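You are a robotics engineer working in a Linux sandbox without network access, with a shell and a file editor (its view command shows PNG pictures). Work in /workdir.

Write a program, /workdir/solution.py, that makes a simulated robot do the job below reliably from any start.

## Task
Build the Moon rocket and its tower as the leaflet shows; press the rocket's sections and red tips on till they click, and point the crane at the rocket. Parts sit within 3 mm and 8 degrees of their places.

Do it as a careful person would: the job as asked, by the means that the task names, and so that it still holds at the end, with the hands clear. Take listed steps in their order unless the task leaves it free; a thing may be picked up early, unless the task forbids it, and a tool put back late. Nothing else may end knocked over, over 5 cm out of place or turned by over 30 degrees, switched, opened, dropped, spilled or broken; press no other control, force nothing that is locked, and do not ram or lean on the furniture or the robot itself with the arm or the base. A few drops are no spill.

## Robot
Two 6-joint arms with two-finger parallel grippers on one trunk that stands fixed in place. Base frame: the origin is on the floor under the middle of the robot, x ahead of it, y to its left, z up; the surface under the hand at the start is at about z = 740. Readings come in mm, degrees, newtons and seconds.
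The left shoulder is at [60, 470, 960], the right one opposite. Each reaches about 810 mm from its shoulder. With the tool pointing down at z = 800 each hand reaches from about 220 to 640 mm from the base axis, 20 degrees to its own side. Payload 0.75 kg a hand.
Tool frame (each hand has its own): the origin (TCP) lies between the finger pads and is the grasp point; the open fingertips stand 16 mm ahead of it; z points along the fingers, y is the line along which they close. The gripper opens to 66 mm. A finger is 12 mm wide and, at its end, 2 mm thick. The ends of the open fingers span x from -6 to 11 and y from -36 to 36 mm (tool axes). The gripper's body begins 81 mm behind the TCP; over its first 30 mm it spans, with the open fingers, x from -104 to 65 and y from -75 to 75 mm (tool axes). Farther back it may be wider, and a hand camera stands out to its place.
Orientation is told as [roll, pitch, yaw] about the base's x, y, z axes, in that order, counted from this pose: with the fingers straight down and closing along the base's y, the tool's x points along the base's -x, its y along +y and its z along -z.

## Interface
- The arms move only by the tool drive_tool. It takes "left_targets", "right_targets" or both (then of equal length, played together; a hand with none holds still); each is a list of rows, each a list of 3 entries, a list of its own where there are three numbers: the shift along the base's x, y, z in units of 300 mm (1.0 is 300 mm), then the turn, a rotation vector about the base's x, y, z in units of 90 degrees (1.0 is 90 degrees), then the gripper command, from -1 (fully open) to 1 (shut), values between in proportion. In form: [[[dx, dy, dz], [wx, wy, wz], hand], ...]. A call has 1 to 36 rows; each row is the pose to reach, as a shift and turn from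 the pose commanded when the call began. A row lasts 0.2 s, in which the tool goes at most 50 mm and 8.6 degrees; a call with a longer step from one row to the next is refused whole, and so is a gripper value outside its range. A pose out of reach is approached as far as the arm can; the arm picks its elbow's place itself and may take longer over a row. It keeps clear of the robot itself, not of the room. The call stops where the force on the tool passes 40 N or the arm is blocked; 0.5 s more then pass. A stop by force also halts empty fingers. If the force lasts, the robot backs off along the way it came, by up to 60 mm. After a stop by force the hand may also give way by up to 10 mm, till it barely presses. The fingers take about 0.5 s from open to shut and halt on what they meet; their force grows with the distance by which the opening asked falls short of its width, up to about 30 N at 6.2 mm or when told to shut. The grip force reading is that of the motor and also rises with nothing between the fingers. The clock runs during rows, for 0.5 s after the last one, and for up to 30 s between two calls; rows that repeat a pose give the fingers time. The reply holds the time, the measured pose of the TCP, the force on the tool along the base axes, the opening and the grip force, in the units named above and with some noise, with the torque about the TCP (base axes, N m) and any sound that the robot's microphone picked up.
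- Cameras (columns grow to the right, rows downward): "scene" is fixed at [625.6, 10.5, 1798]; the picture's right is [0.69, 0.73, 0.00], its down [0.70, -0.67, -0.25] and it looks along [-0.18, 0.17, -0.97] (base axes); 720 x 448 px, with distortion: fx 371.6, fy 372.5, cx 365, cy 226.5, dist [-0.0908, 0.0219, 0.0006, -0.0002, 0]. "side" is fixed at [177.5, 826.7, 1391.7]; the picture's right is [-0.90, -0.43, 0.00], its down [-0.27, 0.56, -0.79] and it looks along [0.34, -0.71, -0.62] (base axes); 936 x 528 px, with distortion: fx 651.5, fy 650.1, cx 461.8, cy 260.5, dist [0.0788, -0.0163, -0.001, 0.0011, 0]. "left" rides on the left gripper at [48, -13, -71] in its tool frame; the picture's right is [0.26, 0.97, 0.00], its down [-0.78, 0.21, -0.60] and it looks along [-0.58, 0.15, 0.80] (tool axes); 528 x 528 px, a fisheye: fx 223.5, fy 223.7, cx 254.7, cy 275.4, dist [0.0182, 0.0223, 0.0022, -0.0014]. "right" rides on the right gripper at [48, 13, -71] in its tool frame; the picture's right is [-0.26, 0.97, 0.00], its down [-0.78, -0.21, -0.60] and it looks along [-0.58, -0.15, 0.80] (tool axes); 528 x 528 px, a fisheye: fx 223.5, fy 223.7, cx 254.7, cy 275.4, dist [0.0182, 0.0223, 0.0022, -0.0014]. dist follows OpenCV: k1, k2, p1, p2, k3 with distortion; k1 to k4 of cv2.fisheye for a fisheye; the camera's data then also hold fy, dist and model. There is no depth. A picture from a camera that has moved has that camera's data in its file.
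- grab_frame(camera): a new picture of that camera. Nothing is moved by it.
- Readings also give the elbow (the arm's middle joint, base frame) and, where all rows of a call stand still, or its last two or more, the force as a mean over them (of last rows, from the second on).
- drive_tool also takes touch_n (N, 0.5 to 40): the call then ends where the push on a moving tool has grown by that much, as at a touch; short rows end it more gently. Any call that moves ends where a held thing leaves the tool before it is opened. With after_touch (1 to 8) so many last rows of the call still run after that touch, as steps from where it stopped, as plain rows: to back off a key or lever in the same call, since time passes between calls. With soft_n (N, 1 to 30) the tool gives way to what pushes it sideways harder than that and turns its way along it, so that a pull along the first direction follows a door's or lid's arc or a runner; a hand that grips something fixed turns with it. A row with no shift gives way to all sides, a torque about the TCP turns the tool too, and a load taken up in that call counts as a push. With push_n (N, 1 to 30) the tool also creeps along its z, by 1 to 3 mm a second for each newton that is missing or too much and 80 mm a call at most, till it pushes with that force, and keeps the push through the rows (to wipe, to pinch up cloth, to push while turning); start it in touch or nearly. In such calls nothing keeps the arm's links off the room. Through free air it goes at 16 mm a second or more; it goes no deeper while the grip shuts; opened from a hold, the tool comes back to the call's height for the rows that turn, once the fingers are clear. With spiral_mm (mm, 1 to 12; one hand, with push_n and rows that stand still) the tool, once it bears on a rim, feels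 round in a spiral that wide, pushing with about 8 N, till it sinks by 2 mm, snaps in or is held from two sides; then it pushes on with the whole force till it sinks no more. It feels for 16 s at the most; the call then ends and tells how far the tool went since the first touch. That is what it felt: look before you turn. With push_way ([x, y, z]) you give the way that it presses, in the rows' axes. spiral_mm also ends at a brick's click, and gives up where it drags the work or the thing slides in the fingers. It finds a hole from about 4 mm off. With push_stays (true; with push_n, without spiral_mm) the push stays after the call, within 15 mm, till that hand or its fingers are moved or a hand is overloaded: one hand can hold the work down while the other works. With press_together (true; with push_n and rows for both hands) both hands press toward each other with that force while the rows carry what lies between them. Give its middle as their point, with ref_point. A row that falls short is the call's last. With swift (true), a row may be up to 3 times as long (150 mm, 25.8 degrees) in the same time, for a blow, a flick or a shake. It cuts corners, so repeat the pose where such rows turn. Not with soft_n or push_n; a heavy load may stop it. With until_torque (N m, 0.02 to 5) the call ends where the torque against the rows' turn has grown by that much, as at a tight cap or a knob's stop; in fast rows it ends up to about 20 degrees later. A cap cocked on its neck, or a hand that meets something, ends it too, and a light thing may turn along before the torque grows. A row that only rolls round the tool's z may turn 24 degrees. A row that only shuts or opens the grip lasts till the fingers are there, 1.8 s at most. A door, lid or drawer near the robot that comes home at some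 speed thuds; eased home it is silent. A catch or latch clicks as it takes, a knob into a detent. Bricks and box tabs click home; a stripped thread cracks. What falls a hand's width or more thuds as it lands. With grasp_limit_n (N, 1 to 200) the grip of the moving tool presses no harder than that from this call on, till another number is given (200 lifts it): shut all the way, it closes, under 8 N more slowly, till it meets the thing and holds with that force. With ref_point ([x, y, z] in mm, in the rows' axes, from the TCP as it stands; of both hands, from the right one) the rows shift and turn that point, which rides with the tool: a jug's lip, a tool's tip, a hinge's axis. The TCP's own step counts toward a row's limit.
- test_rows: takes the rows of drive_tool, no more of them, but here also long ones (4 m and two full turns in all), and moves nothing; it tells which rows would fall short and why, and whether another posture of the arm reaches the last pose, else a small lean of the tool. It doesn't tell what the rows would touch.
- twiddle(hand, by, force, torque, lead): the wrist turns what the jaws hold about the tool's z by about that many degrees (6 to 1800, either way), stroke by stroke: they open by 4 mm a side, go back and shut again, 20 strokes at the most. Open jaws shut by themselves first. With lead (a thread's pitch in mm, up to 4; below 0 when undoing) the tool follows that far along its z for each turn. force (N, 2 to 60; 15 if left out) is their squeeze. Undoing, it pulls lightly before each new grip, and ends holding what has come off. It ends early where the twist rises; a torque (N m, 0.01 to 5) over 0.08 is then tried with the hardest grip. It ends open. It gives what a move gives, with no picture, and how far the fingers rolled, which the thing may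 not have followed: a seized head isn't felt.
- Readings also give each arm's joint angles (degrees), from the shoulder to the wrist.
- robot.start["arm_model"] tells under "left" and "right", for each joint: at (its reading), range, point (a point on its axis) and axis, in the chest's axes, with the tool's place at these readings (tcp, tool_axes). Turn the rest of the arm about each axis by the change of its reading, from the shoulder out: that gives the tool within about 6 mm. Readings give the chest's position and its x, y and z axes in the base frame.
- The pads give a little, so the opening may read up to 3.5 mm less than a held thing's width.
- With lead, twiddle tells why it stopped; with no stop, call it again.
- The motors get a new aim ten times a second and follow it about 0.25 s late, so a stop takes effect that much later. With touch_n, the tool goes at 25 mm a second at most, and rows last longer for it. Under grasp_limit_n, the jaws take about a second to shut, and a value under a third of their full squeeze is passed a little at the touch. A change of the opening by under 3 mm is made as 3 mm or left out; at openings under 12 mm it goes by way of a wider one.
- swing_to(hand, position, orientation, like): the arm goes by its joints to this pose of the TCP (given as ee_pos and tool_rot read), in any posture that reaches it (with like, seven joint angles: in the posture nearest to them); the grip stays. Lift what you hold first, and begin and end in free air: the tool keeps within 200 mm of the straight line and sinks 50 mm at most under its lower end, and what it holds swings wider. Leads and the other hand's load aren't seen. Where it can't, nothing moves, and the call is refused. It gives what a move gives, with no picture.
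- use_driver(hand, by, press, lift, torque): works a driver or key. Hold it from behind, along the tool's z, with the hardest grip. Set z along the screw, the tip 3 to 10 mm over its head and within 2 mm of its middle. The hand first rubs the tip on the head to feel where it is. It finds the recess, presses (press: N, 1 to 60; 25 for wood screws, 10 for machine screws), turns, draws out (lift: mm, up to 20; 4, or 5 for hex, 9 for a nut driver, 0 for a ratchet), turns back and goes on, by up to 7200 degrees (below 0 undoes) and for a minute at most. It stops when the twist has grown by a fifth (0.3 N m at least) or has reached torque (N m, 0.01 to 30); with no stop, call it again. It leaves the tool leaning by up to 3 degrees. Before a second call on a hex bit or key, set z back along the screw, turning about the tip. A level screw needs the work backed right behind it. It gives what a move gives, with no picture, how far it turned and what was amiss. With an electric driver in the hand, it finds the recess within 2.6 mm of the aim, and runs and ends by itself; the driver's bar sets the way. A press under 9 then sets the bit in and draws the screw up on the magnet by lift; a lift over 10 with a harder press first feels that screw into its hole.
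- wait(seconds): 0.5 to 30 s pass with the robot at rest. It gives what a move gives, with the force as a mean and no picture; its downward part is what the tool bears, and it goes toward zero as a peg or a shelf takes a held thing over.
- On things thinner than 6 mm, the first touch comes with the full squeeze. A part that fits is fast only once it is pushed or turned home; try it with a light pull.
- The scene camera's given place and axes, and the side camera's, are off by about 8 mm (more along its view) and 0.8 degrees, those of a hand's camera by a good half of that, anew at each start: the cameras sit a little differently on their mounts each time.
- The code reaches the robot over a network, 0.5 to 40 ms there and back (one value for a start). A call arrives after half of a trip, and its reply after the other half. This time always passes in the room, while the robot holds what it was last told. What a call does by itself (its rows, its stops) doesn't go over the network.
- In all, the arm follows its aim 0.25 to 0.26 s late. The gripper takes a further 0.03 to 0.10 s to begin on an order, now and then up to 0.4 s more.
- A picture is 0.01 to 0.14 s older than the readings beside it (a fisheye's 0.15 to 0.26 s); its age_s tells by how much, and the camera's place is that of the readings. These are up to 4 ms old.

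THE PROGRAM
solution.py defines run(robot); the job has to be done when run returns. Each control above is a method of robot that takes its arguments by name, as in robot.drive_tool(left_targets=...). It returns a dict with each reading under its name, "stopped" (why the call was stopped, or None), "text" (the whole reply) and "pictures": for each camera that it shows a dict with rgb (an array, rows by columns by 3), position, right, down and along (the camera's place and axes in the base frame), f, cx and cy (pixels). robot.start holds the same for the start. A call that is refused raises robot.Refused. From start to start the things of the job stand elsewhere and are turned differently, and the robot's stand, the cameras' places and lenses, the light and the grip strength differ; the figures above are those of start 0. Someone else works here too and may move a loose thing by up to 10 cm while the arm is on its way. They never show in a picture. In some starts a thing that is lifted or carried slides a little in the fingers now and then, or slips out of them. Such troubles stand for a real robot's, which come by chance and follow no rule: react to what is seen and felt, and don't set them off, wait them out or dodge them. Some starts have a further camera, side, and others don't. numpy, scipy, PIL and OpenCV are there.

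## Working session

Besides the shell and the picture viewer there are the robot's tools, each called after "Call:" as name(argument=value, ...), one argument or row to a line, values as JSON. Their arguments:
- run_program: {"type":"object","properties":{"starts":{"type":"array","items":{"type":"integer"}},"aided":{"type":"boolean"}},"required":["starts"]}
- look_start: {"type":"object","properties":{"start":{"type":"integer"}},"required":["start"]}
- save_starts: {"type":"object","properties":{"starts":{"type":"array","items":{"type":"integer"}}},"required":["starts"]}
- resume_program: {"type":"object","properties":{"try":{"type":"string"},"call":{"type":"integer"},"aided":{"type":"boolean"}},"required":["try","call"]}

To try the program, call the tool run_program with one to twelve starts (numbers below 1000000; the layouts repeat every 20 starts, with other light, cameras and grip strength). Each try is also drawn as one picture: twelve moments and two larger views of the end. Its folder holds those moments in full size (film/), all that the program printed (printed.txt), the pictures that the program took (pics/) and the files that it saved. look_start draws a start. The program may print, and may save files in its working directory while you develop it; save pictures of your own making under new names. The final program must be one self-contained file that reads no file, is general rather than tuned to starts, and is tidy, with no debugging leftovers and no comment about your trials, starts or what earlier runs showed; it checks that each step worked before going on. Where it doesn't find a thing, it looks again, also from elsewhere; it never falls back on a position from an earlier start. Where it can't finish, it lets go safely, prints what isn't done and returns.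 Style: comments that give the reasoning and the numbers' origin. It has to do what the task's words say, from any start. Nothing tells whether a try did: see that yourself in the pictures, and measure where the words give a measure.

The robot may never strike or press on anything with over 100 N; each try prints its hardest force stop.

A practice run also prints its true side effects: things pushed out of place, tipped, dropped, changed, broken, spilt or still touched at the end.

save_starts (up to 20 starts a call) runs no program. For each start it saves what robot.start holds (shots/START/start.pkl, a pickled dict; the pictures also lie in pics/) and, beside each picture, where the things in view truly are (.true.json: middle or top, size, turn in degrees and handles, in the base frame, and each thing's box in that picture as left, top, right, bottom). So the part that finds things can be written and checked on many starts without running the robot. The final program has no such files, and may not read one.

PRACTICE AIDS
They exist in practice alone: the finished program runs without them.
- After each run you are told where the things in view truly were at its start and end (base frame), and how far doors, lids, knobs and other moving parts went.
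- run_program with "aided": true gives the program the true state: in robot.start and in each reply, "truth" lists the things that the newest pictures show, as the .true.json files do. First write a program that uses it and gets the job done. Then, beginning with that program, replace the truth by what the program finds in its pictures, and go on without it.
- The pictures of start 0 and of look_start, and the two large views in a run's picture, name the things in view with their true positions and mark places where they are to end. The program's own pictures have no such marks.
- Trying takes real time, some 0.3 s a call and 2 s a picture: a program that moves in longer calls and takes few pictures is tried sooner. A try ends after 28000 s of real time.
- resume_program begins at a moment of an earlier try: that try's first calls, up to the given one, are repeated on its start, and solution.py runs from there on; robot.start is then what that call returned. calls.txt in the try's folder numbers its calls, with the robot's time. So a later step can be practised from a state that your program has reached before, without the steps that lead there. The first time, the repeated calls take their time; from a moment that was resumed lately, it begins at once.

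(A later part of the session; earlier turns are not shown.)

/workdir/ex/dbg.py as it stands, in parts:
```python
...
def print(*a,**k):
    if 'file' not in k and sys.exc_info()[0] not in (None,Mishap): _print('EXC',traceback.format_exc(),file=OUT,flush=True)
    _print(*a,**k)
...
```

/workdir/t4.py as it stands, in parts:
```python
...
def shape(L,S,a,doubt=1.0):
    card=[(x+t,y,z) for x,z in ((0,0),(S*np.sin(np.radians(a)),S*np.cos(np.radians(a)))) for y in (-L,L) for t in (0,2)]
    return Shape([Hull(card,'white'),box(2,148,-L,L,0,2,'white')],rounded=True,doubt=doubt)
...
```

```bash
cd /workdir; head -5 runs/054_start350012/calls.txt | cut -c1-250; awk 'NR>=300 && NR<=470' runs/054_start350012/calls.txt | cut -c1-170
```

```text
1 2.9 s swing_to
2 3.7 s swing_to
3 7.9 s drive_tool
4 14.7 s drive_tool
5 14.7 s grab_frame
300 560.9 s drive_tool
301 560.9 s grab_frame
302 568.1 s drive_tool
303 568.2 s grab_frame
304 570.2 s drive_tool
305 570.2 s grab_frame
306 571.5 s drive_tool
307 573.8 s drive_tool
308 573.9 s grab_frame
309 575.5 s drive_tool
310 577.6 s drive_tool
311 577.7 s grab_frame
312 578.9 s drive_tool
313 581.0 s drive_tool
314 582.6 s drive_tool
315 583.9 s drive_tool
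316 585.3 s drive_tool
317 586.6 s drive_tool
318 588.0 s drive_tool
319 589.3 s drive_tool
320 590.6 s drive_tool
321 592.0 s drive_tool
322 593.3 s drive_tool
323 594.7 s drive_tool
324 596.0 s drive_tool
325 597.4 s drive_tool
326 598.7 s drive_tool
327 600.5 s drive_tool
328 600.5 s grab_frame
329 605.8 s drive_tool
330 605.9 s grab_frame
331 607.9 s drive_tool
332 607.9 s grab_frame
333 610.8 s drive_tool
334 610.8 s grab_frame
335 611.9 s drive_tool
336 613.7 s drive_tool
337 615.8 s drive_tool
338 615.8 s grab_frame
339 620.5 s drive_tool
340 620.6 s grab_frame
341 623.2 s drive_tool
342 623.2 s grab_frame
343 624.6 s drive_tool
344 625.6 s drive_tool
345 626.5 s drive_tool
346 628.7 s drive_tool
347 630.0 s drive_tool
348 630.0 s grab_frame
349 632.2 s drive_tool
350 635.0 s drive_tool
351 635.0 s grab_frame
352 640.0 s drive_tool
353 640.0 s grab_frame
354 641.9 s drive_tool
355 641.9 s grab_frame
356 644.8 s drive_tool
357 644.8 s grab_frame
358 645.9 s drive_tool
359 647.6 s drive_tool
360 649.6 s drive_tool
361 649.6 s grab_frame
362 657.2 s drive_tool
363 657.3 s grab_frame
364 659.3 s drive_tool
365 659.3 s grab_frame
366 660.7 s drive_tool
367 662.9 s drive_tool
368 664.2 s drive_tool
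369 664.3 s grab_frame
370 665.9 s drive_tool
371 668.7 s drive_tool
372 668.7 s grab_frame
373 676.9 s drive_tool
374 676.9 s grab_frame
375 681.2 s drive_tool
376 681.2 s grab_frame
377 683.1 s drive_tool
378 683.2 s grab_frame
379 685.9 s drive_tool
380 685.9 s grab_frame
381 688.0 s drive_tool
382 689.9 s drive_tool
383 690.0 s grab_frame
384 695.2 s drive_tool
385 695.2 s grab_frame
386 697.2 s drive_tool
387 697.3 s grab_frame
388 698.9 s drive_tool
389 700.8 s drive_tool
390 700.9 s grab_frame
391 702.5 s drive_tool
392 704.3 s drive_tool
393 704.3 s grab_frame
394 705.6 s drive_tool
395 707.5 s drive_tool
396 708.9 s drive_tool
397 710.2 s drive_tool
398 711.5 s drive_tool
399 712.9 s drive_tool
400 714.2 s drive_tool
401 715.6 s drive_tool
402 717.0 s drive_tool
403 718.3 s drive_tool
404 719.6 s drive_tool
405 721.0 s drive_tool
406 722.4 s drive_tool
407 723.7 s drive_tool
408 725.0 s drive_tool
409 726.4 s drive_tool
410 727.7 s drive_tool
411 729.1 s drive_tool
412 731.0 s drive_tool
413 731.1 s grab_frame
414 737.4 s drive_tool
415 737.4 s grab_frame
416 739.3 s drive_tool
417 739.3 s grab_frame
418 742.9 s drive_tool
419 742.9 s grab_frame
420 744.4 s drive_tool
421 746.3 s drive_tool
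422 748.3 s drive_tool
423 748.3 s grab_frame
424 754.7 s drive_tool
425 754.8 s grab_frame
426 758.3 s drive_tool
427 758.3 s grab_frame
428 759.8 s drive_tool
429 761.9 s drive_tool
430 762.0 s grab_frame
431 763.7 s drive_tool
432 765.4 s drive_tool
433 765.5 s grab_frame
434 768.1 s drive_tool
435 768.2 s grab_frame
436 775.3 s drive_tool
437 775.4 s grab_frame
438 780.4 s drive_tool
439 780.4 s grab_frame
440 785.8 s drive_tool
441 785.8 s grab_frame
442 789.9 s drive_tool
443 789.9 s grab_frame
444 795.7 s drive_tool
445 795.7 s grab_frame
446 799.6 s drive_tool
447 799.6 s grab_frame
448 811.5 s drive_tool
449 811.6 s grab_frame
450 815.7 s drive_tool
451 815.7 s grab_frame
452 821.6 s drive_tool
453 821.6 s grab_frame
454 825.8 s drive_tool
455 825.8 s grab_frame
456 840.3 s drive_tool
457 840.4 s grab_frame
458 844.5 s drive_tool
459 844.5 s grab_frame
460 850.1 s drive_tool
461 850.1 s grab_frame
462 854.1 s drive_tool
463 854.1 s grab_frame
464 873.1 s drive_tool
465 880.9 s drive_tool
466 881.0 s grab_frame
467 885.0 s drive_tool
468 885.1 s grab_frame
469 890.6 s drive_tool
470 890.6 s grab_frame
```

```bash
cd /workdir; wc -l src/*; cat src/k_build.py
```

```text
   133 src/a_geom.py
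   184 src/b_solids.py
   114 src/c_models.py
   251 src/d_vision.py
   209 src/e_arm.py
   141 src/f_rig.py
   323 src/g_plan.py
   204 src/h_find.py
    53 src/i_steps.py
   345 src/j_survey.py
   501 src/k_build.py
  2458 total
# ------------------------------------------------------------------ building

class Builder(Surveyor):
    ROUNDS = 12  # carries and mishaps that one step may take before the job is given up
    HARDEST = 36  # N; push fits take up to about 25, and the joints' friction some more

    def __init__(self, robot):
        super().__init__(robot)
        self.groups = leaflet_steps()
        self.origin, self.taken_at = None, None  # the held part's pose and the hand's when it was gripped
        self.balked = False  # whether setting this part down has been broken off once
        self.arranged = np.eye(4)  # where the pad was when its place was last judged
        self.shaken = False  # whether there is a sign that something built has come apart

    def heard(self, words):
        return re.findall(words, " ".join(self.sounds))

    def clicked(self):
        """Whether the last sound of a joint was that of closing."""
        return self.heard("snap|click|pop")[-1:] not in ([], ["pop"])

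    def sprung(self):
        """Whether a joint has popped open with no click to make up for it, besides that of the part being pressed."""
        return len(self.heard("pop")) >= max(len(self.heard("snap|click")), 1)

    def lose(self, part, why):
        if part not in self.lost:
            self.lost.append(part)
        return Mishap(f"the {part.name} {why}")

    # -------------------------------------------------------------- the pad

    def arrange_pad(self):
        """Draws the empty pad a little nearer or turns it, if a place on it is all but out of both hands' reach.

        It is moved no more than need be, and stays well within the 50 mm and 30 degrees that the task allows."""
        def costs(place):
            pad = Body("pad", self.pad.shape, place)
            return rehearse(list(self.outlines.values()), pad, self.trays, self.loose, self.obstacles)

        def clear(place):
            skin = apply(place, self.pad.shape.skin(10))
            return all(body.distance(skin).min() > 8 for body in self.things + self.obstacles if body is not self.pad)

        here = self.pad.T
        best = costs(here), here
        # 7 is the cost of a second carry and an awkward posture, 11 that of a third carry as well.
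        for bearable, far, angle in (7, 28, 20), (11, 42, 24):
            if best[0].max() > bearable:
                places = [shift(far * x, far * y) @ here @ turn("z", yaw)
                          for x, y in ((0, 0), (-1, 0), (-0.6, 0.8), (-0.6, -0.8)) for yaw in (0, angle, -angle)][1:]
                rivals = [(costs(place), place) for place in places if clear(place)]
                rival = min(rivals, key=lambda way: norm(way[0]), default=best)
                best = rival if norm(rival[0]) < norm(best[0]) - 1 else best
        if best[1] is not here:
            self.draw_pad(best[1])
        self.arranged = self.pad.T

    def draw_pad(self, place):
        """Slides the pad over the table by the rocket's square peg, which is 18.2 mm wide."""
        holds = [shift(ROCKET_X) @ on_tiptoe(turn("z", heading) @ turn("y", -tilt) @ TOOL_DOWN, PAD_TOP + 2.5)
                 for heading in range(45, 360, 90) for tilt in (0, 12, 24, 34, 43)]
        ends = np.array([shift(z=40) @ self.pad.T, place])
        arm, hold = min(itertools.product(self.arms, holds),
                        key=lambda way: strain(way[0], ends @ way[1]).sum() + way[1][2, 2] * 3)
        self.work_with(arm)
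        arm.opening = 36
        self.travel(arm, shift(z=40) @ self.pad.T @ hold)
        for height in (14, 0):
            self.look(self.shoot(arm))
            if self.pad in self.lost:
                raise Mishap("the pad has been moved")
            self.move(arm, shift(z=height) @ self.pad.T @ hold, 5, rest=2, free=height > 0)
        self.correct(arm, self.pad.T @ hold, 1.5, 3)
        self.grip(arm, 0)
        grasp, gripped = inverse(self.pad.T) @ arm.T, 14 < arm.width < 22
        if gripped:
            self.move(arm, place @ grasp, 3, rest=2, free=False)
            drawn = arm.T @ inverse(grasp)
            self.pad.T = self.arranged = upright(*drawn[:2, 3], TABLE_Z, yaw_of(drawn))
        self.grip(arm, 36)
        self.move(arm, shift(z=40) @ arm.T, 5)
        self.loosen(self.pad, 5)
        self.scout(arm, self.pad.T[:3, 3], self.VIEWS[1:3], (24, 9, 3), 2000)
        if not gripped or self.pad in self.lost:
            raise Mishap("the pad didn't come along")

    # -------------------------------------------------------------- taking a part

    def sight(self, arm, part, doubt):
        """Makes sure that a loose part is still about where it was, and refines its pose."""
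        before = part.local
        fit = self.look(self.shoot(arm), {part: resting_spread(part, doubt)}, (8 + 3 * doubt, 4), 600)
        share, count = fit.seen(part)
        if share < self.MISSED and count > 25:
            part.local = before
            raise self.lose(part, "isn't where it was")

    def recognise(self, arm, part):
        """Takes a first near look at a part, and at those round it.

        From afar a fin, or a part that lies, looks much the same at several headings, so these are all tried."""
        picture, before = self.shoot(arm), part.T
        share = self.look(picture, {part: resting_spread(part, 3)}, (17, 4), 600).seen(part)[0]
        rivals, middle = [(share + 0.03, part.T)], shift(*apply(before, self.finders[part.name].centre))
        for angle in range(30, 360, 30) if lies(part) else [180] * (part.name == "fin"):
            part.T = middle @ turn("z", angle) @ inverse(middle) @ before
            fit = Fit([picture], self.things, [part], {part: resting_spread(part, 3)}, reach=(17, 4), guesses=600)
            rivals.append((fit.seen(part)[0], part.T))
        share, part.T = max(rivals, key=lambda rival: rival[0])
        if share < self.FOUND:
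            part.T = before
            raise self.lose(part, "isn't where it was")
        if norm(gap(before, part.T)[3:]) > np.radians(25):
            raise Mishap(f"the {part.name} faces another way")
        self.check_on_others(picture, part)
        if any(body in self.loose and norm(body.T[:2, 3] - part.T[:2, 3]) < 200 for body in self.lost):
            raise Mishap(f"something near the {part.name} has been moved")

    def holds(self, arm):
        """The pads give by up to 3.5 mm, and empty fingers shut to about nothing."""
        return abs(arm.width + 1.5 - KINDS[arm.held.name].width) < 5 and arm.width > 1.2

    def inspect(self, arm, doubt, base=None):
        """Makes sure that the part is still in the fingers, and finds how it sits there and where its base is."""
        part, picture = arm.held, self.shoot(arm)
        if not self.holds(arm):
            raise Mishap(f"the {part.name} isn't in the fingers")
        before = part.local
        for size, reach, guesses, least in (doubt, (9, 3), 300, self.FOUND), (7, (30, 9, 3), 3000, self.MISSED):
            # The pads let it slide between them and swivel about their line, but little else.
            free = {part: spread_about(arm.T @ GRIP_POINT, part.T, size, 0.3, size, 0.4, 1.5 * size, 0.4)}
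            # A built part stands a little off its place, by the play of all joints below it.
            fit = self.look(picture, {**free, **({base: spread(0.4, 0.4, 0.2)} if base else {})}, reach, guesses)
            if fit.seen(part)[0] > least or fit.seen(part)[1] < 15:
                return fit
            part.local = before
        raise Mishap(f"the {part.name} has shifted in the fingers")

    def take(self, part, leg):
        arm, kind = leg.arm, KINDS[part.name]

        def above(height):
            return leaned(arm, shift(0, 0, height) @ part.T @ leg.hold, part.T[:3, 3] + (0, 0, height))

        part.T = part.T @ leg.spin
        arm.opening = kind.opening
        self.travel(arm, above(leg.rise + 25))
        self.recognise(arm, part)
        self.move(arm, above(leg.rise), 8, rest=2)
        self.sight(arm, part, 1)
        self.correct(arm, above(leg.rise), (kind.opening - kind.width) / 5, 4)
        try:
            self.move(arm, above(1), 5, rest=2, free=False, touch_n=14)
            # Friction may keep the hand up to 6 mm high; a fingertip that lands on the part keeps it 11 or more.
            if arm.T[2, 3] > above(9)[2, 3]:
                raise self.lose(part, "was in the fingers' way")
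            self.sight(arm, part, 0.6)
        except Mishap:
            self.move(arm, shift(0, 0, leg.rise) @ arm.T, 5, free=False)
            raise
        self.correct(arm, above(0), 1.5)
        self.grip(arm, 0, kind.force)
        if part.parent in self.trays:  # the light tray follows a part that the fingers pull aside, above all a fin
            self.loosen(part.parent, 3 if part.name == "fin" else 1.5)
        self.origin, self.taken_at, self.balked, arm.held = part.T, arm.T, False, part
        part.attach(arm)
        # Shutting has centred the part between the fingers and squared it to them.
        miss = gap(inverse(leg.hold @ GRIP_POINT), inverse(GRIP_POINT) @ part.local)
        swivel = GRIP_POINT @ pose(axes=rotation((0, miss[4], 0))) @ inverse(leg.hold @ GRIP_POINT)
        grip = (leg.hold @ GRIP_POINT)[:3, 3]
        part.local = shift(*(apply(part.local, grip) - apply(swivel, grip)) * (1, 0, 1)) @ swivel
        if not self.holds(arm):
            self.release(arm, self.origin, None, leg.rise)
            raise self.lose(part, "wasn't gripped")
        self.move(arm, leaned(arm, shift(0, 0, 20) @ arm.T, part.T[:3, 3] + (0, 0, 20)), 5, rest=2)
        self.inspect(arm, 1.2)

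    # -------------------------------------------------------------- putting it down

    def let_go(self, arm, T, parent):
        """Opens the fingers; the part is then taken to be at T."""
        part, arm.held = arm.held, None
        self.grip(arm, KINDS[part.name].opening)
        part.attach(parent)
        part.T = T

    def release(self, arm, T, parent, rise):
        """Lets go of the part and lifts the fingers clear of it."""
        self.let_go(arm, T, parent)
        self.move(arm, leaned(arm, shift(0, 0, rise) @ arm.T, T[:3, 3] + (0, 0, rise)), 5, rest=2)

    def price(self, arm, place, rise):
        """How awkward it is to bring the held part down to a pose as it now sits in the fingers (inf: impossible)."""
        part, outline = arm.held, self.outlines[arm]
        tools = [shift(0, 0, height) @ place @ inverse(part.local) for height in (3, rise)]
        others = [body for body in self.things + self.obstacles if body is not part]
        room = min(outline.room(arm.angles(tool), KINDS[part.name].opening, others) for tool in tools)
        return strain(arm, np.array(tools)).max() + 8 * (1 - min(room, 1)) ** 2 if room > outline.LEAST / 2 else np.inf

    def set_down(self, arm, spot, rise):
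        part = arm.held

        def above(height):
            return leaned(arm, shift(0, 0, height) @ spot @ inverse(part.local), spot[:3, 3] + (0, 0, height))

        self.travel(arm, above(25))
        with contextlib.suppress(Mishap):  # it is lowered till it bears, however it sits
            self.inspect(arm, 2.5)
        self.move(arm, above(5), 6)
        self.correct(arm, above(5), 2, 1)
        self.move(arm, above(-2), 1.5, free=False)
        landed = part.T[2, 3]
        self.press(arm, above(0), 8, lambda: part.T[2, 3] < spot[2, 3] + 1)
        # The hand's height is known to within 5 mm, so a part that stays higher has met something.
        if min(landed, part.T[2, 3]) > spot[2, 3] + 5.5 and not self.balked:
            self.balked = True
            self.bumps.append(Body("bump", part.shape, spot))
            self.move(arm, above(25), 5)
            raise Mishap(f"there is something under the {part.name}")
        self.release(arm, pose((*part.T[:2, 3], spot[2, 3]), spot[:3, :3]), None, rise)
        self.settle_on_floor(part)
        self.sight(arm, part, 1.5)

    def put_away(self, arm):
        """Frees a hand after a mishap, by setting its part down where that is easiest."""
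        part, kind = arm.held, KINDS[arm.held.name]
        if not self.holds(arm):
            floor = floor_under(self.landmarks, part.T[None, :2, 3])[0][0]
            self.release(arm, upright(*part.T[:2, 3], floor), None, 10)
            self.lose(part, "has slipped out")
            return
        others = [body for body in self.things + self.obstacles + self.bumps if body is not part]
        spots = [rest.T @ spin for rest in resting_places(self.landmarks, others, kind) for spin in kind.spins]
        if self.pad in self.lost:  # it may be anywhere but on a tray
            spots = [spot for spot in spots if spot[2, 3] == TABLE_Z + TRAY_FLOOR]
        spots += [self.origin] * (part.name != "fin")  # a fin might miss its narrow holder
        spots.sort(key=lambda spot: strain(arm, spot @ inverse(part.local)) + norm(spot[:3, 3] - part.T[:3, 3]) / 300)
        rise = kind.shape.high[2] + 22 - inverse(part.local)[2, 3]
        # A part that can be stood nowhere is laid down however it sits, with the hand as it was when it took it.
        back = self.taken_at @ part.local
        back = shift(z=apply(self.origin, kind.skin)[:, 2].min() - apply(back, kind.skin)[:, 2].min()) @ back
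        self.set_down(arm, next((spot for spot in spots[:300] if self.price(arm, spot, rise) < 6), back), max(rise, 35))

    def mount(self, leg):
        """Brings the held part onto its peg or into its slot, presses it home and lets go."""
        arm, part, step = leg.arm, leg.arm.held, leg.station.step
        base, offset = step.ground(self.pad), np.zeros(2)

        def seat(aside=0.0):
            return base.T @ shift(aside) @ step.local @ leg.end_spin

        def above(height, aside=0.0):
            place = shift(*offset, height) @ seat(aside)
            return leaned(arm, place @ inverse(part.local), place[:3, 3])

        def height():
            return part.T[2, 3] - seat()[2, 3]

        def entered():
            # That is deeper than the bevels of peg and socket allow for a miss. A catch holds a part up to 4 mm high.
            return height() < max(step.entry - 3.2, 4.1)

        def look(doubt):
            fit = self.inspect(arm, doubt, base if step.base else None)
            if self.pad in self.lost:
                raise Mishap("the pad has been moved")
            if step.base and self.missed(fit, base):
                self.shaken = True
                raise Mishap(f"the {step.base.title} isn't in its place")

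        self.sounds.clear()
        self.travel(arm, above(step.entry + 25, step.aside))
        look(2.5)
        if self.price(arm, seat(), step.entry + 8) == np.inf:
            raise Mishap(f"the {part.name} sits too far askew in the fingers")
        self.move(arm, above(step.entry + 4, step.aside), 6, rest=2)
        # A tall part sways in the fingers when it is stirred, and with its foot hidden its lean is seen a degree or
        # two off. So each further try also lands it a little ahead of the seat or behind it.
        for ahead, *radii in (0, 1.2), (-1.5, 1.2, 2.2), (1.5, 1.2, 2.2), (-3, 1.5, 2.8), (3, 1.5, 2.8), (0, 1.8, 3.5):
            look(0.8)
            offset[:] = ahead * np.cross(arm.T[:3, 1], (0, 0, 1))[:2]
            self.correct(arm, above(step.entry + 3.5), 0.9, 3)
            self.move(arm, above(step.entry - 6), 1.5, free=False)
            self.press(arm, above(0), 8, entered)
            for radius in radii:
                if not entered():
                    self.stir(arm, above(step.entry - 1), radius, 6)
                    self.press(arm, above(0), 8, entered)
            if entered() and height() > 4.1:
                self.move(arm, above(0), 2.5, free=False)
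                self.press(arm, above(0), 16, lambda: height() < 3.5)
            # The fits are loose: what is left of the way, the part slides by its own weight.
            if entered() and height() < 5.5:
                # A part that lands on its peg's rim can swivel in the fingers, which feels as if it had gone in.
                with contextlib.suppress(Mishap):  # a white part before a white one may show too few edges to tell
                    self.inspect(arm, 3)
                if lean_of(part.T) < 9:
                    break
            self.move(arm, above(step.entry + 6), 3, rest=2, free=False)
        else:
            raise Mishap(f"the {step.title} didn't find its seat")
        self.loosen(self.pad, 0.7)
        tool = above(0)
        self.let_go(arm, seat(), base)
        if step.clicks:
            self.press_home(arm, part, tool)
        self.move(arm, leaned(arm, shift(0, 0, leg.end_rise) @ tool, part.T[:3, 3] + (0, 0, leg.end_rise)), 5, rest=2)
        self.confirm(arm, part, step)

    def press_home(self, arm, part, tool):
        """Presses a part on till it clicks: with the fingertips on its shoulder, since the pads slide at 15 N or so."""
        kind = KINDS[part.name]
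        height, opening = kind.neck
        play = max(kind.shape.distance(np.array([(0, opening / 2, height + 3.5)]))[0], 0)
        stance = on_tiptoe(inverse(part.T) @ tool, height)

        def poised(clear):
            place = shift(0, 0, clear) @ part.T
            return leaned(arm, place @ stance, place[:3, 3])

        def done():
            return self.clicked() and not self.sprung() or arm.T[2, 3] < poised(-7.5)[2, 3]

        for _ in range(5):
            if self.clicked():
                break
            self.move(arm, poised(3.5), 5, rest=2)
            if self.missed(self.look(self.shoot(arm), {part: spread(0.5, 0.5, 0.5)}), part):
                break
            self.correct(arm, poised(3.5), 1.2, 3)
            self.grip(arm, opening, kind.force)
            if play:
                self.correct(arm, poised(3.5), 1.5)
                self.move(arm, poised(-1.5), 1.5, free=False)
            # Pushing down from where the fingertips have landed bends the stack least, unless they hold its neck aside.
            aside = (inverse(arm.T) @ poised(0))[1, 3]
            line = arm.T @ shift(y=aside - np.clip(aside, -play, play))
            if arm.T[2, 3] > poised(7)[2, 3]:
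                if not play:  # the fingers have squeezed themselves up a tip's cone, which is less steep further down
                    stance = shift(z=-2) @ stance
            elif norm((line - poised(0))[:2, 3]) < 1.5 + 0.07 * opening:  # a wider shoulder forgives more
                self.press(arm, line, self.HARDEST, done)
            self.grip(arm, kind.opening)

    def confirm(self, arm, part, step):
        """Looks whether a part that was let go is in its place; if not, it counts as loose again.

        From above, a picture tells a height only to some 7 mm; the finer test was the one by touch."""
        seat = part.local
        share, count = self.look(self.shoot(arm), {part: spread(1, 1, 3, 1, 1)}, (14, 3), 600).seen(part)
        if count > 25 and share < self.MISSED:
            raise self.lose(part, "isn't in its place")
        if step.clicks and self.clicked():
            step.fast = True
        elif gap(seat, part.local)[2] > 10:
            raise Mishap(f"the {step.title} isn't home")
        part.local, step.part = step.local, part
        self.loose.remove(part)

    def mend(self, step):
        """Presses home a part in the midst of the stack, whose joint doesn't close under a push from the top.

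        The hand comes in from the side, below the rest of the stack, and pushes by the friction of its hardest grip."""
        part, kind = step.part, KINDS[step.name]
        others = [body for body in self.things + self.obstacles if body is not part]
        tools = (part.T @ kind.spins[:, None] @ kind.holds).reshape(-1, 1, 4, 4)
        ways = itertools.product(self.arms, tools @ np.array([shift(z=-back) for back in (70, 35, 0)]))
        for arm, way in sorted(ways, key=lambda option: strain(*option).max()):
            if strain(arm, way).max() > 8:
                raise Mishap(f"the {step.title} is out of both hands' reach")
            if all(self.outlines[arm].room(arm.angles(tool), OPEN, others, between=part) > 0.9 for tool in way):
                break
        self.work_with(arm)
        arm.opening, holds = OPEN, inverse(part.T) @ way
        self.travel(arm, way[0])
        for hold in holds[1:]:
            if self.missed(self.look(self.shoot(arm), {part: spread(0.5, 0.5, 0.5)}), part) or self.pad in self.lost:
                self.shaken = True
                raise Mishap(f"the {step.title} isn't in its place")
            self.move(arm, part.T @ hold, 5, rest=2)
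        self.correct(arm, part.T @ holds[2], 1, 3)
        self.grip(arm, 0)
        for lift in 0, 6, 6:  # a stuck part gets a fresh start
            line = arm.T
            self.move(arm, shift(z=lift) @ line, 1.5, free=False)
            self.move(arm, line, 1.5, free=False)
            self.press(arm, line, self.HARDEST, lambda: self.clicked() or arm.T[2, 3] < line[2, 3] - 4)
            if self.clicked():
                break
        step.fast = self.clicked()
        self.grip(arm, OPEN)
        self.move(arm, part.T @ holds[0], 5, rest=2)

    # -------------------------------------------------------------- the whole job

    def audit(self):
        """Looks the built parts over. One that is gone counts as loose again, and so does what stood on it."""
        middle = self.pad.T[:3, 3]
        pictures = self.scout(self.nearest_arm(middle), middle, ((330, -30, 25), (330, 30, 25)))
        self.shaken, gone = self.pad in self.lost, []
        if self.shaken:
            raise Mishap("the pad has been moved")
        for step in itertools.chain(*self.groups):
            if step.part:
                fit = Fit(pictures, self.things, [step.part], {step.part: spread(1, 1, 1)}, reach=(5, 3))
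                fit.undo()
                if self.missed(fit, step.part) or step.base in gone:
                    gone.append(step)
                    self.loose.append(step.part)
                    self.lost.append(step.part)
                    step.part, step.fast = None, False
        if gone:
            raise Mishap(f"the {gone[0].title} isn't in its place any more")

    def advance(self, steps, chance):
        """Makes one carry toward any of these steps."""
        if not any(part.name == steps[0].name for part in self.loose):
            self.search([steps[0].name], self.pad.T[:3, 3])
        for part in filter(lies, self.loose):  # the fingertips have barely room beside a small part that lies
            self.settle_on_floor(part)
        _, leg, part = next_carry(list(self.outlines.values()), self.landmarks, self.things + self.obstacles,
                                  self.loose, [step.station(self.pad) for step in steps], self.bumps, chance)
        if leg is None:
            raise self.lose(part, "can't be brought to its place by either hand")
        self.work_with(leg.arm)
        self.take(part, leg)
        if leg.station.step:
            self.mount(leg)
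        else:
            self.set_down(leg.arm, leg.station.T @ leg.end_spin, leg.end_rise)

    def free_hands(self):
        for arm in self.arms:
            if arm.held:
                self.put_away(arm)

    def due(self):
        """The steps that may come next."""
        return next(filter(None, ([step for step in group if step.part is None] for group in self.groups)), [])

    def build(self):
        rounds, surveyed = collections.Counter(), False
        # The whole stack's leverage bears on its lowest joint, so that is the one to pop open at a jerk.
        lowest = next(step for step in itertools.chain(*self.groups) if step.clicks)
        for arm in self.arms:
            self.take_command(arm)
        while True:
            task = tuple(self.due())
            rounds[task] += 1
            if rounds[task] > self.ROUNDS:
                raise Mishap("one step has failed too often")
            try:
                self.free_hands()
                # When a step keeps failing, one part may have been taken for another.
                surveyed &= rounds[task] != self.ROUNDS // 2
                if not surveyed:
                    self.survey()
                    surveyed = True
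                self.recover()
                self.shaken |= bool(self.heard("thud"))
                lowest.fast &= not self.sprung()
                self.sounds.clear()
                if self.shaken or not self.due():
                    self.audit()
                if lowest.part and not lowest.fast and rounds[lowest] < 3:
                    rounds[lowest] += 1
                    self.mend(lowest)
                    continue
                if not self.due():
                    return
                if not self.built() and rounds[task] < 5 and norm((self.pad.T - self.arranged)[:3, 3]) > 15:
                    self.arrange_pad()
                self.advance(self.due(), 0.4 * max(rounds[task] - 3, 0))
            except Mishap as mishap:
                print(f"Trying again: {mishap}.")
            except self.robot.Refused as refusal:  # the command may have drifted from what it is taken to be
                print(f"Trying again: {refusal}.")
                for arm in self.arms:
                    self.take_command(arm)
            except Exception as error:  # a fit that breaks down, say; what is known of the table is then in doubt
                print(f"Trying again: {error!r}.")
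                surveyed = False

    def withdraw(self):
        """Sets down what is held and takes both hands clear, as far as that can be done."""
        for action in [self.free_hands] + [functools.partial(self.park, arm) for arm in self.arms]:
                action()


def run(robot):
    builder = Builder(robot)
    try:
        builder.build()
    except Mishap as mishap:
        print(f"Giving up: {mishap}.")
    builder.withdraw()
    undone = [step.title + (" (no click was heard)" if step.part else "")
              for step in itertools.chain(*builder.groups) if step.part is None or step.clicks and not step.fast]
    print("Not done: " + ", ".join(undone) if undone else "The rocket and its tower are built.")
```

```bash
cd /workdir; ls runs/054_start350012/pics | sed -n '200,300p' | grep png | tr '\n' ' '; ls runs/054_start350012/film; cat endv.py | head -40
```

```text
1125_left.png 1128_right.png 1130_right.png 1132_right.png 1134_right.png 1136_right.png 1138_right.png 113_left.png 1140_right.png 1142_right.png 1144_right.png 1146_right.png 1148_right.png 1150_right.png 1153_right.png 1155_right.png 1157_right.png 1159_right.png 115_left.png 1161_right.png 1163_right.png 1165_right.png 1167_right.png 1169_right.png 1171_right.png 1173_right.png 1175_right.png 1177_right.png 1179_right.png 1181_right.png 1183_right.png 1185_right.png 1187_right.png 1189_right.png 1191_right.png 1194_left.png 1196_left.png 1198_left.png 1200_left.png 1203_left.png 1205_left.png 1207_left.png 1209_left.png 1212_right.png 1214_right.png 1216_right.png 1218_right.png 1220_right.png 1222_right.png 1224_right.png 1226_right.png 00_0s.png
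01_81s.png
02_240s.png
03_465s.png
04_885s.png
05_1243s.png
06_1719s.png
07_2362s.png
08_3263s.png
09_3812s.png
10_4452s.png
11_5046s.png
"""crops of the last two pictures of runs, round the pad"""
import sys,glob,cv2,json,numpy as np
ims=[]
for run in sys.argv[1:]:
    F=sorted((f for f in glob.glob(f'runs/{run}/pics/*.png') if 'left' in f.split('/')[-1] or 'right' in f.split('/')[-1]),key=lambda f:int(f.split('/')[-1].split('_')[0]))[-2:]
    for f in F:
        im=cv2.resize(cv2.imread(f)[110:370,135:395],(390,390),interpolation=cv2.INTER_CUBIC); cv2.putText(im,run,(4,14),0,.5,(0,255,255)); ims.append(im)
ims+=[ims[0]*0]*(-len(ims)%4)
cv2.imwrite('v/a.png',np.vstack([np.hstack(ims[i:i+4]) for i in range(0,len(ims),4)]))
```

```bash
cd /workdir; cat > sheet.py <<'EOF'
"""contact sheet of a run's pictures between two call numbers: sheet.py RUN a b [size] [cols]"""
import sys,glob,cv2,numpy as np
run,a,b=sys.argv[1],int(sys.argv[2]),int(sys.argv[3]); S=int(sys.argv[4]) if len(sys.argv)>4 else 260; C=int(sys.argv[5]) if len(sys.argv)>5 else 6
num=lambda f:int(f.split('/')[-1].split('_')[0])
F=sorted((f for f in glob.glob(f'runs/{run}/pics/*.png') if a<=num(f)<=b),key=num)
ims=[]
for f in F:
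    im=cv2.imread(f)
    if im.shape[0]==528 and im.shape[1]==528: im=im[110:420,100:410]
    im=cv2.resize(im,(S,S),interpolation=cv2.INTER_CUBIC); cv2.putText(im,f.split('/')[-1][:-4],(4,14),0,.5,(0,255,255)); ims.append(im)
ims+=[ims[0]*0]*(-len(ims)%C)
cv2.imwrite('v/a.png',np.vstack([np.hstack(ims[i:i+C]) for i in range(0,len(ims),C)])); print(len(F))
EOF
python sheet.py 054_start350012 328 437 220 8
```

```text
35
```

View /workdir/v/a.png

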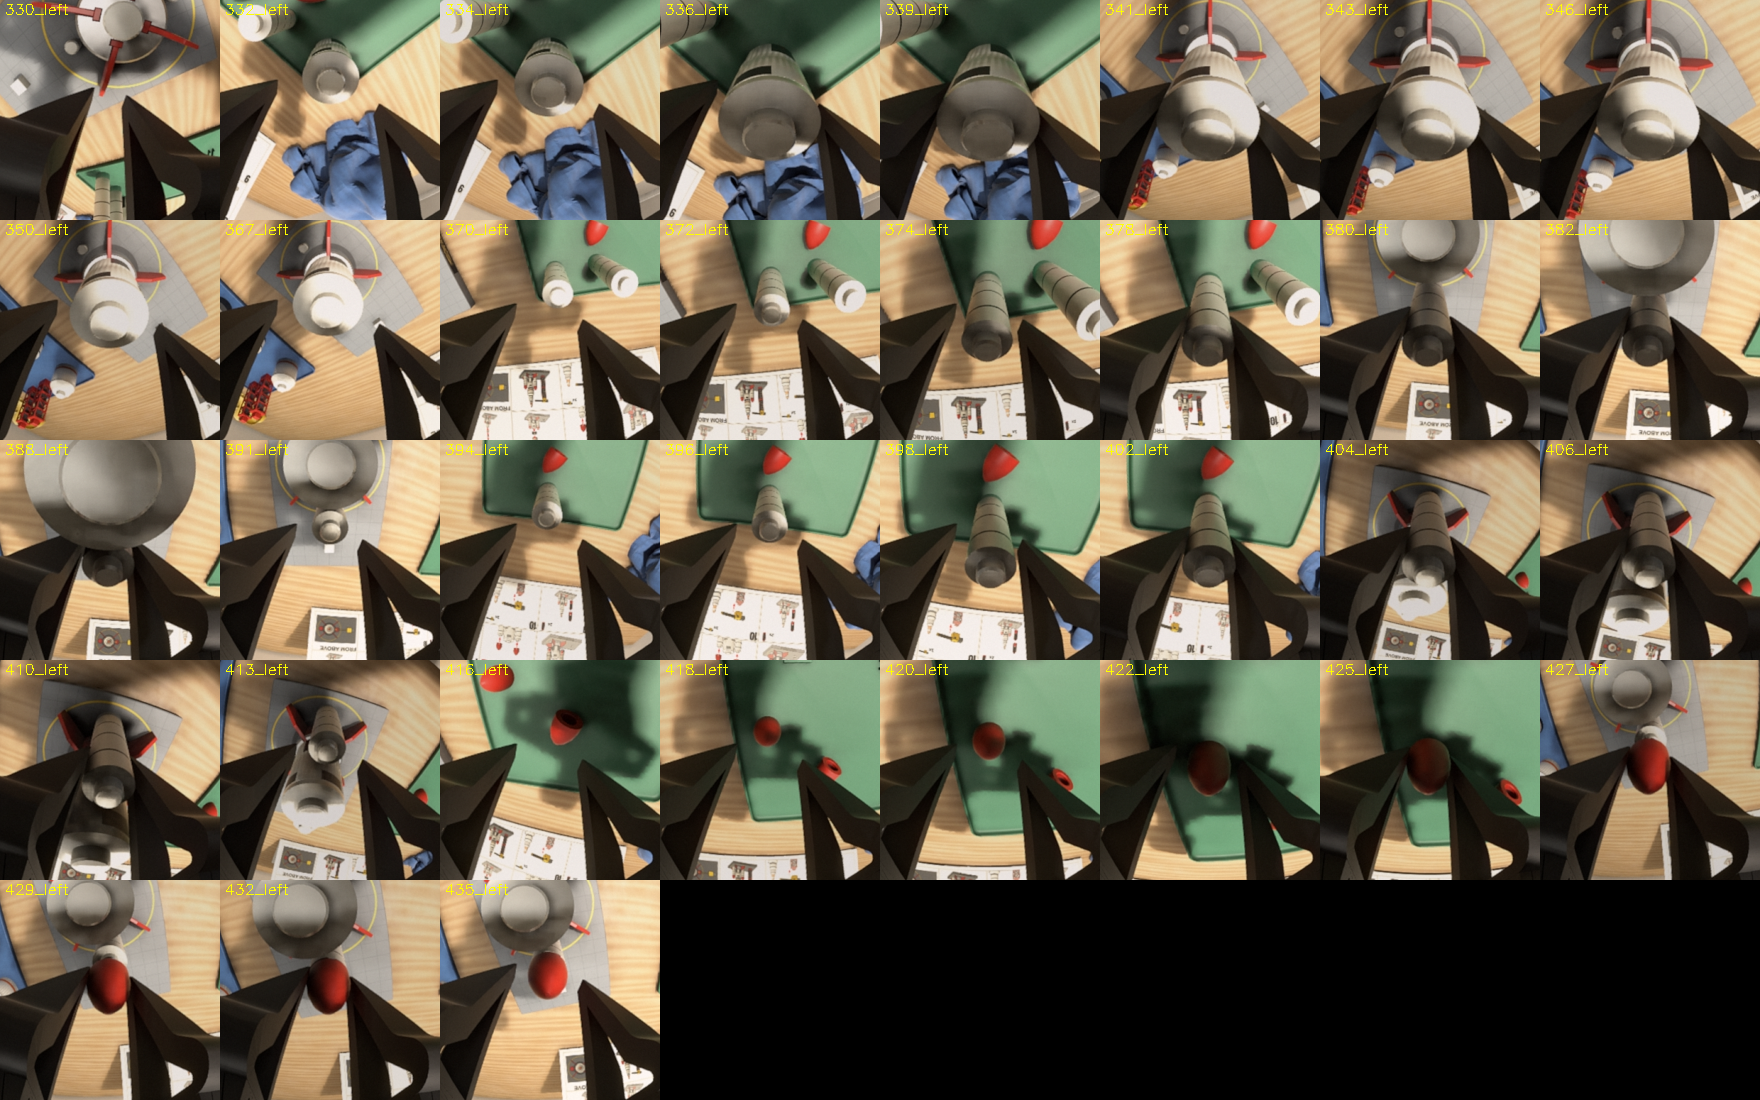

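```bash
cd /workdir; python sheet.py 054_start350012 436 505 300 6
```

```text
22
```

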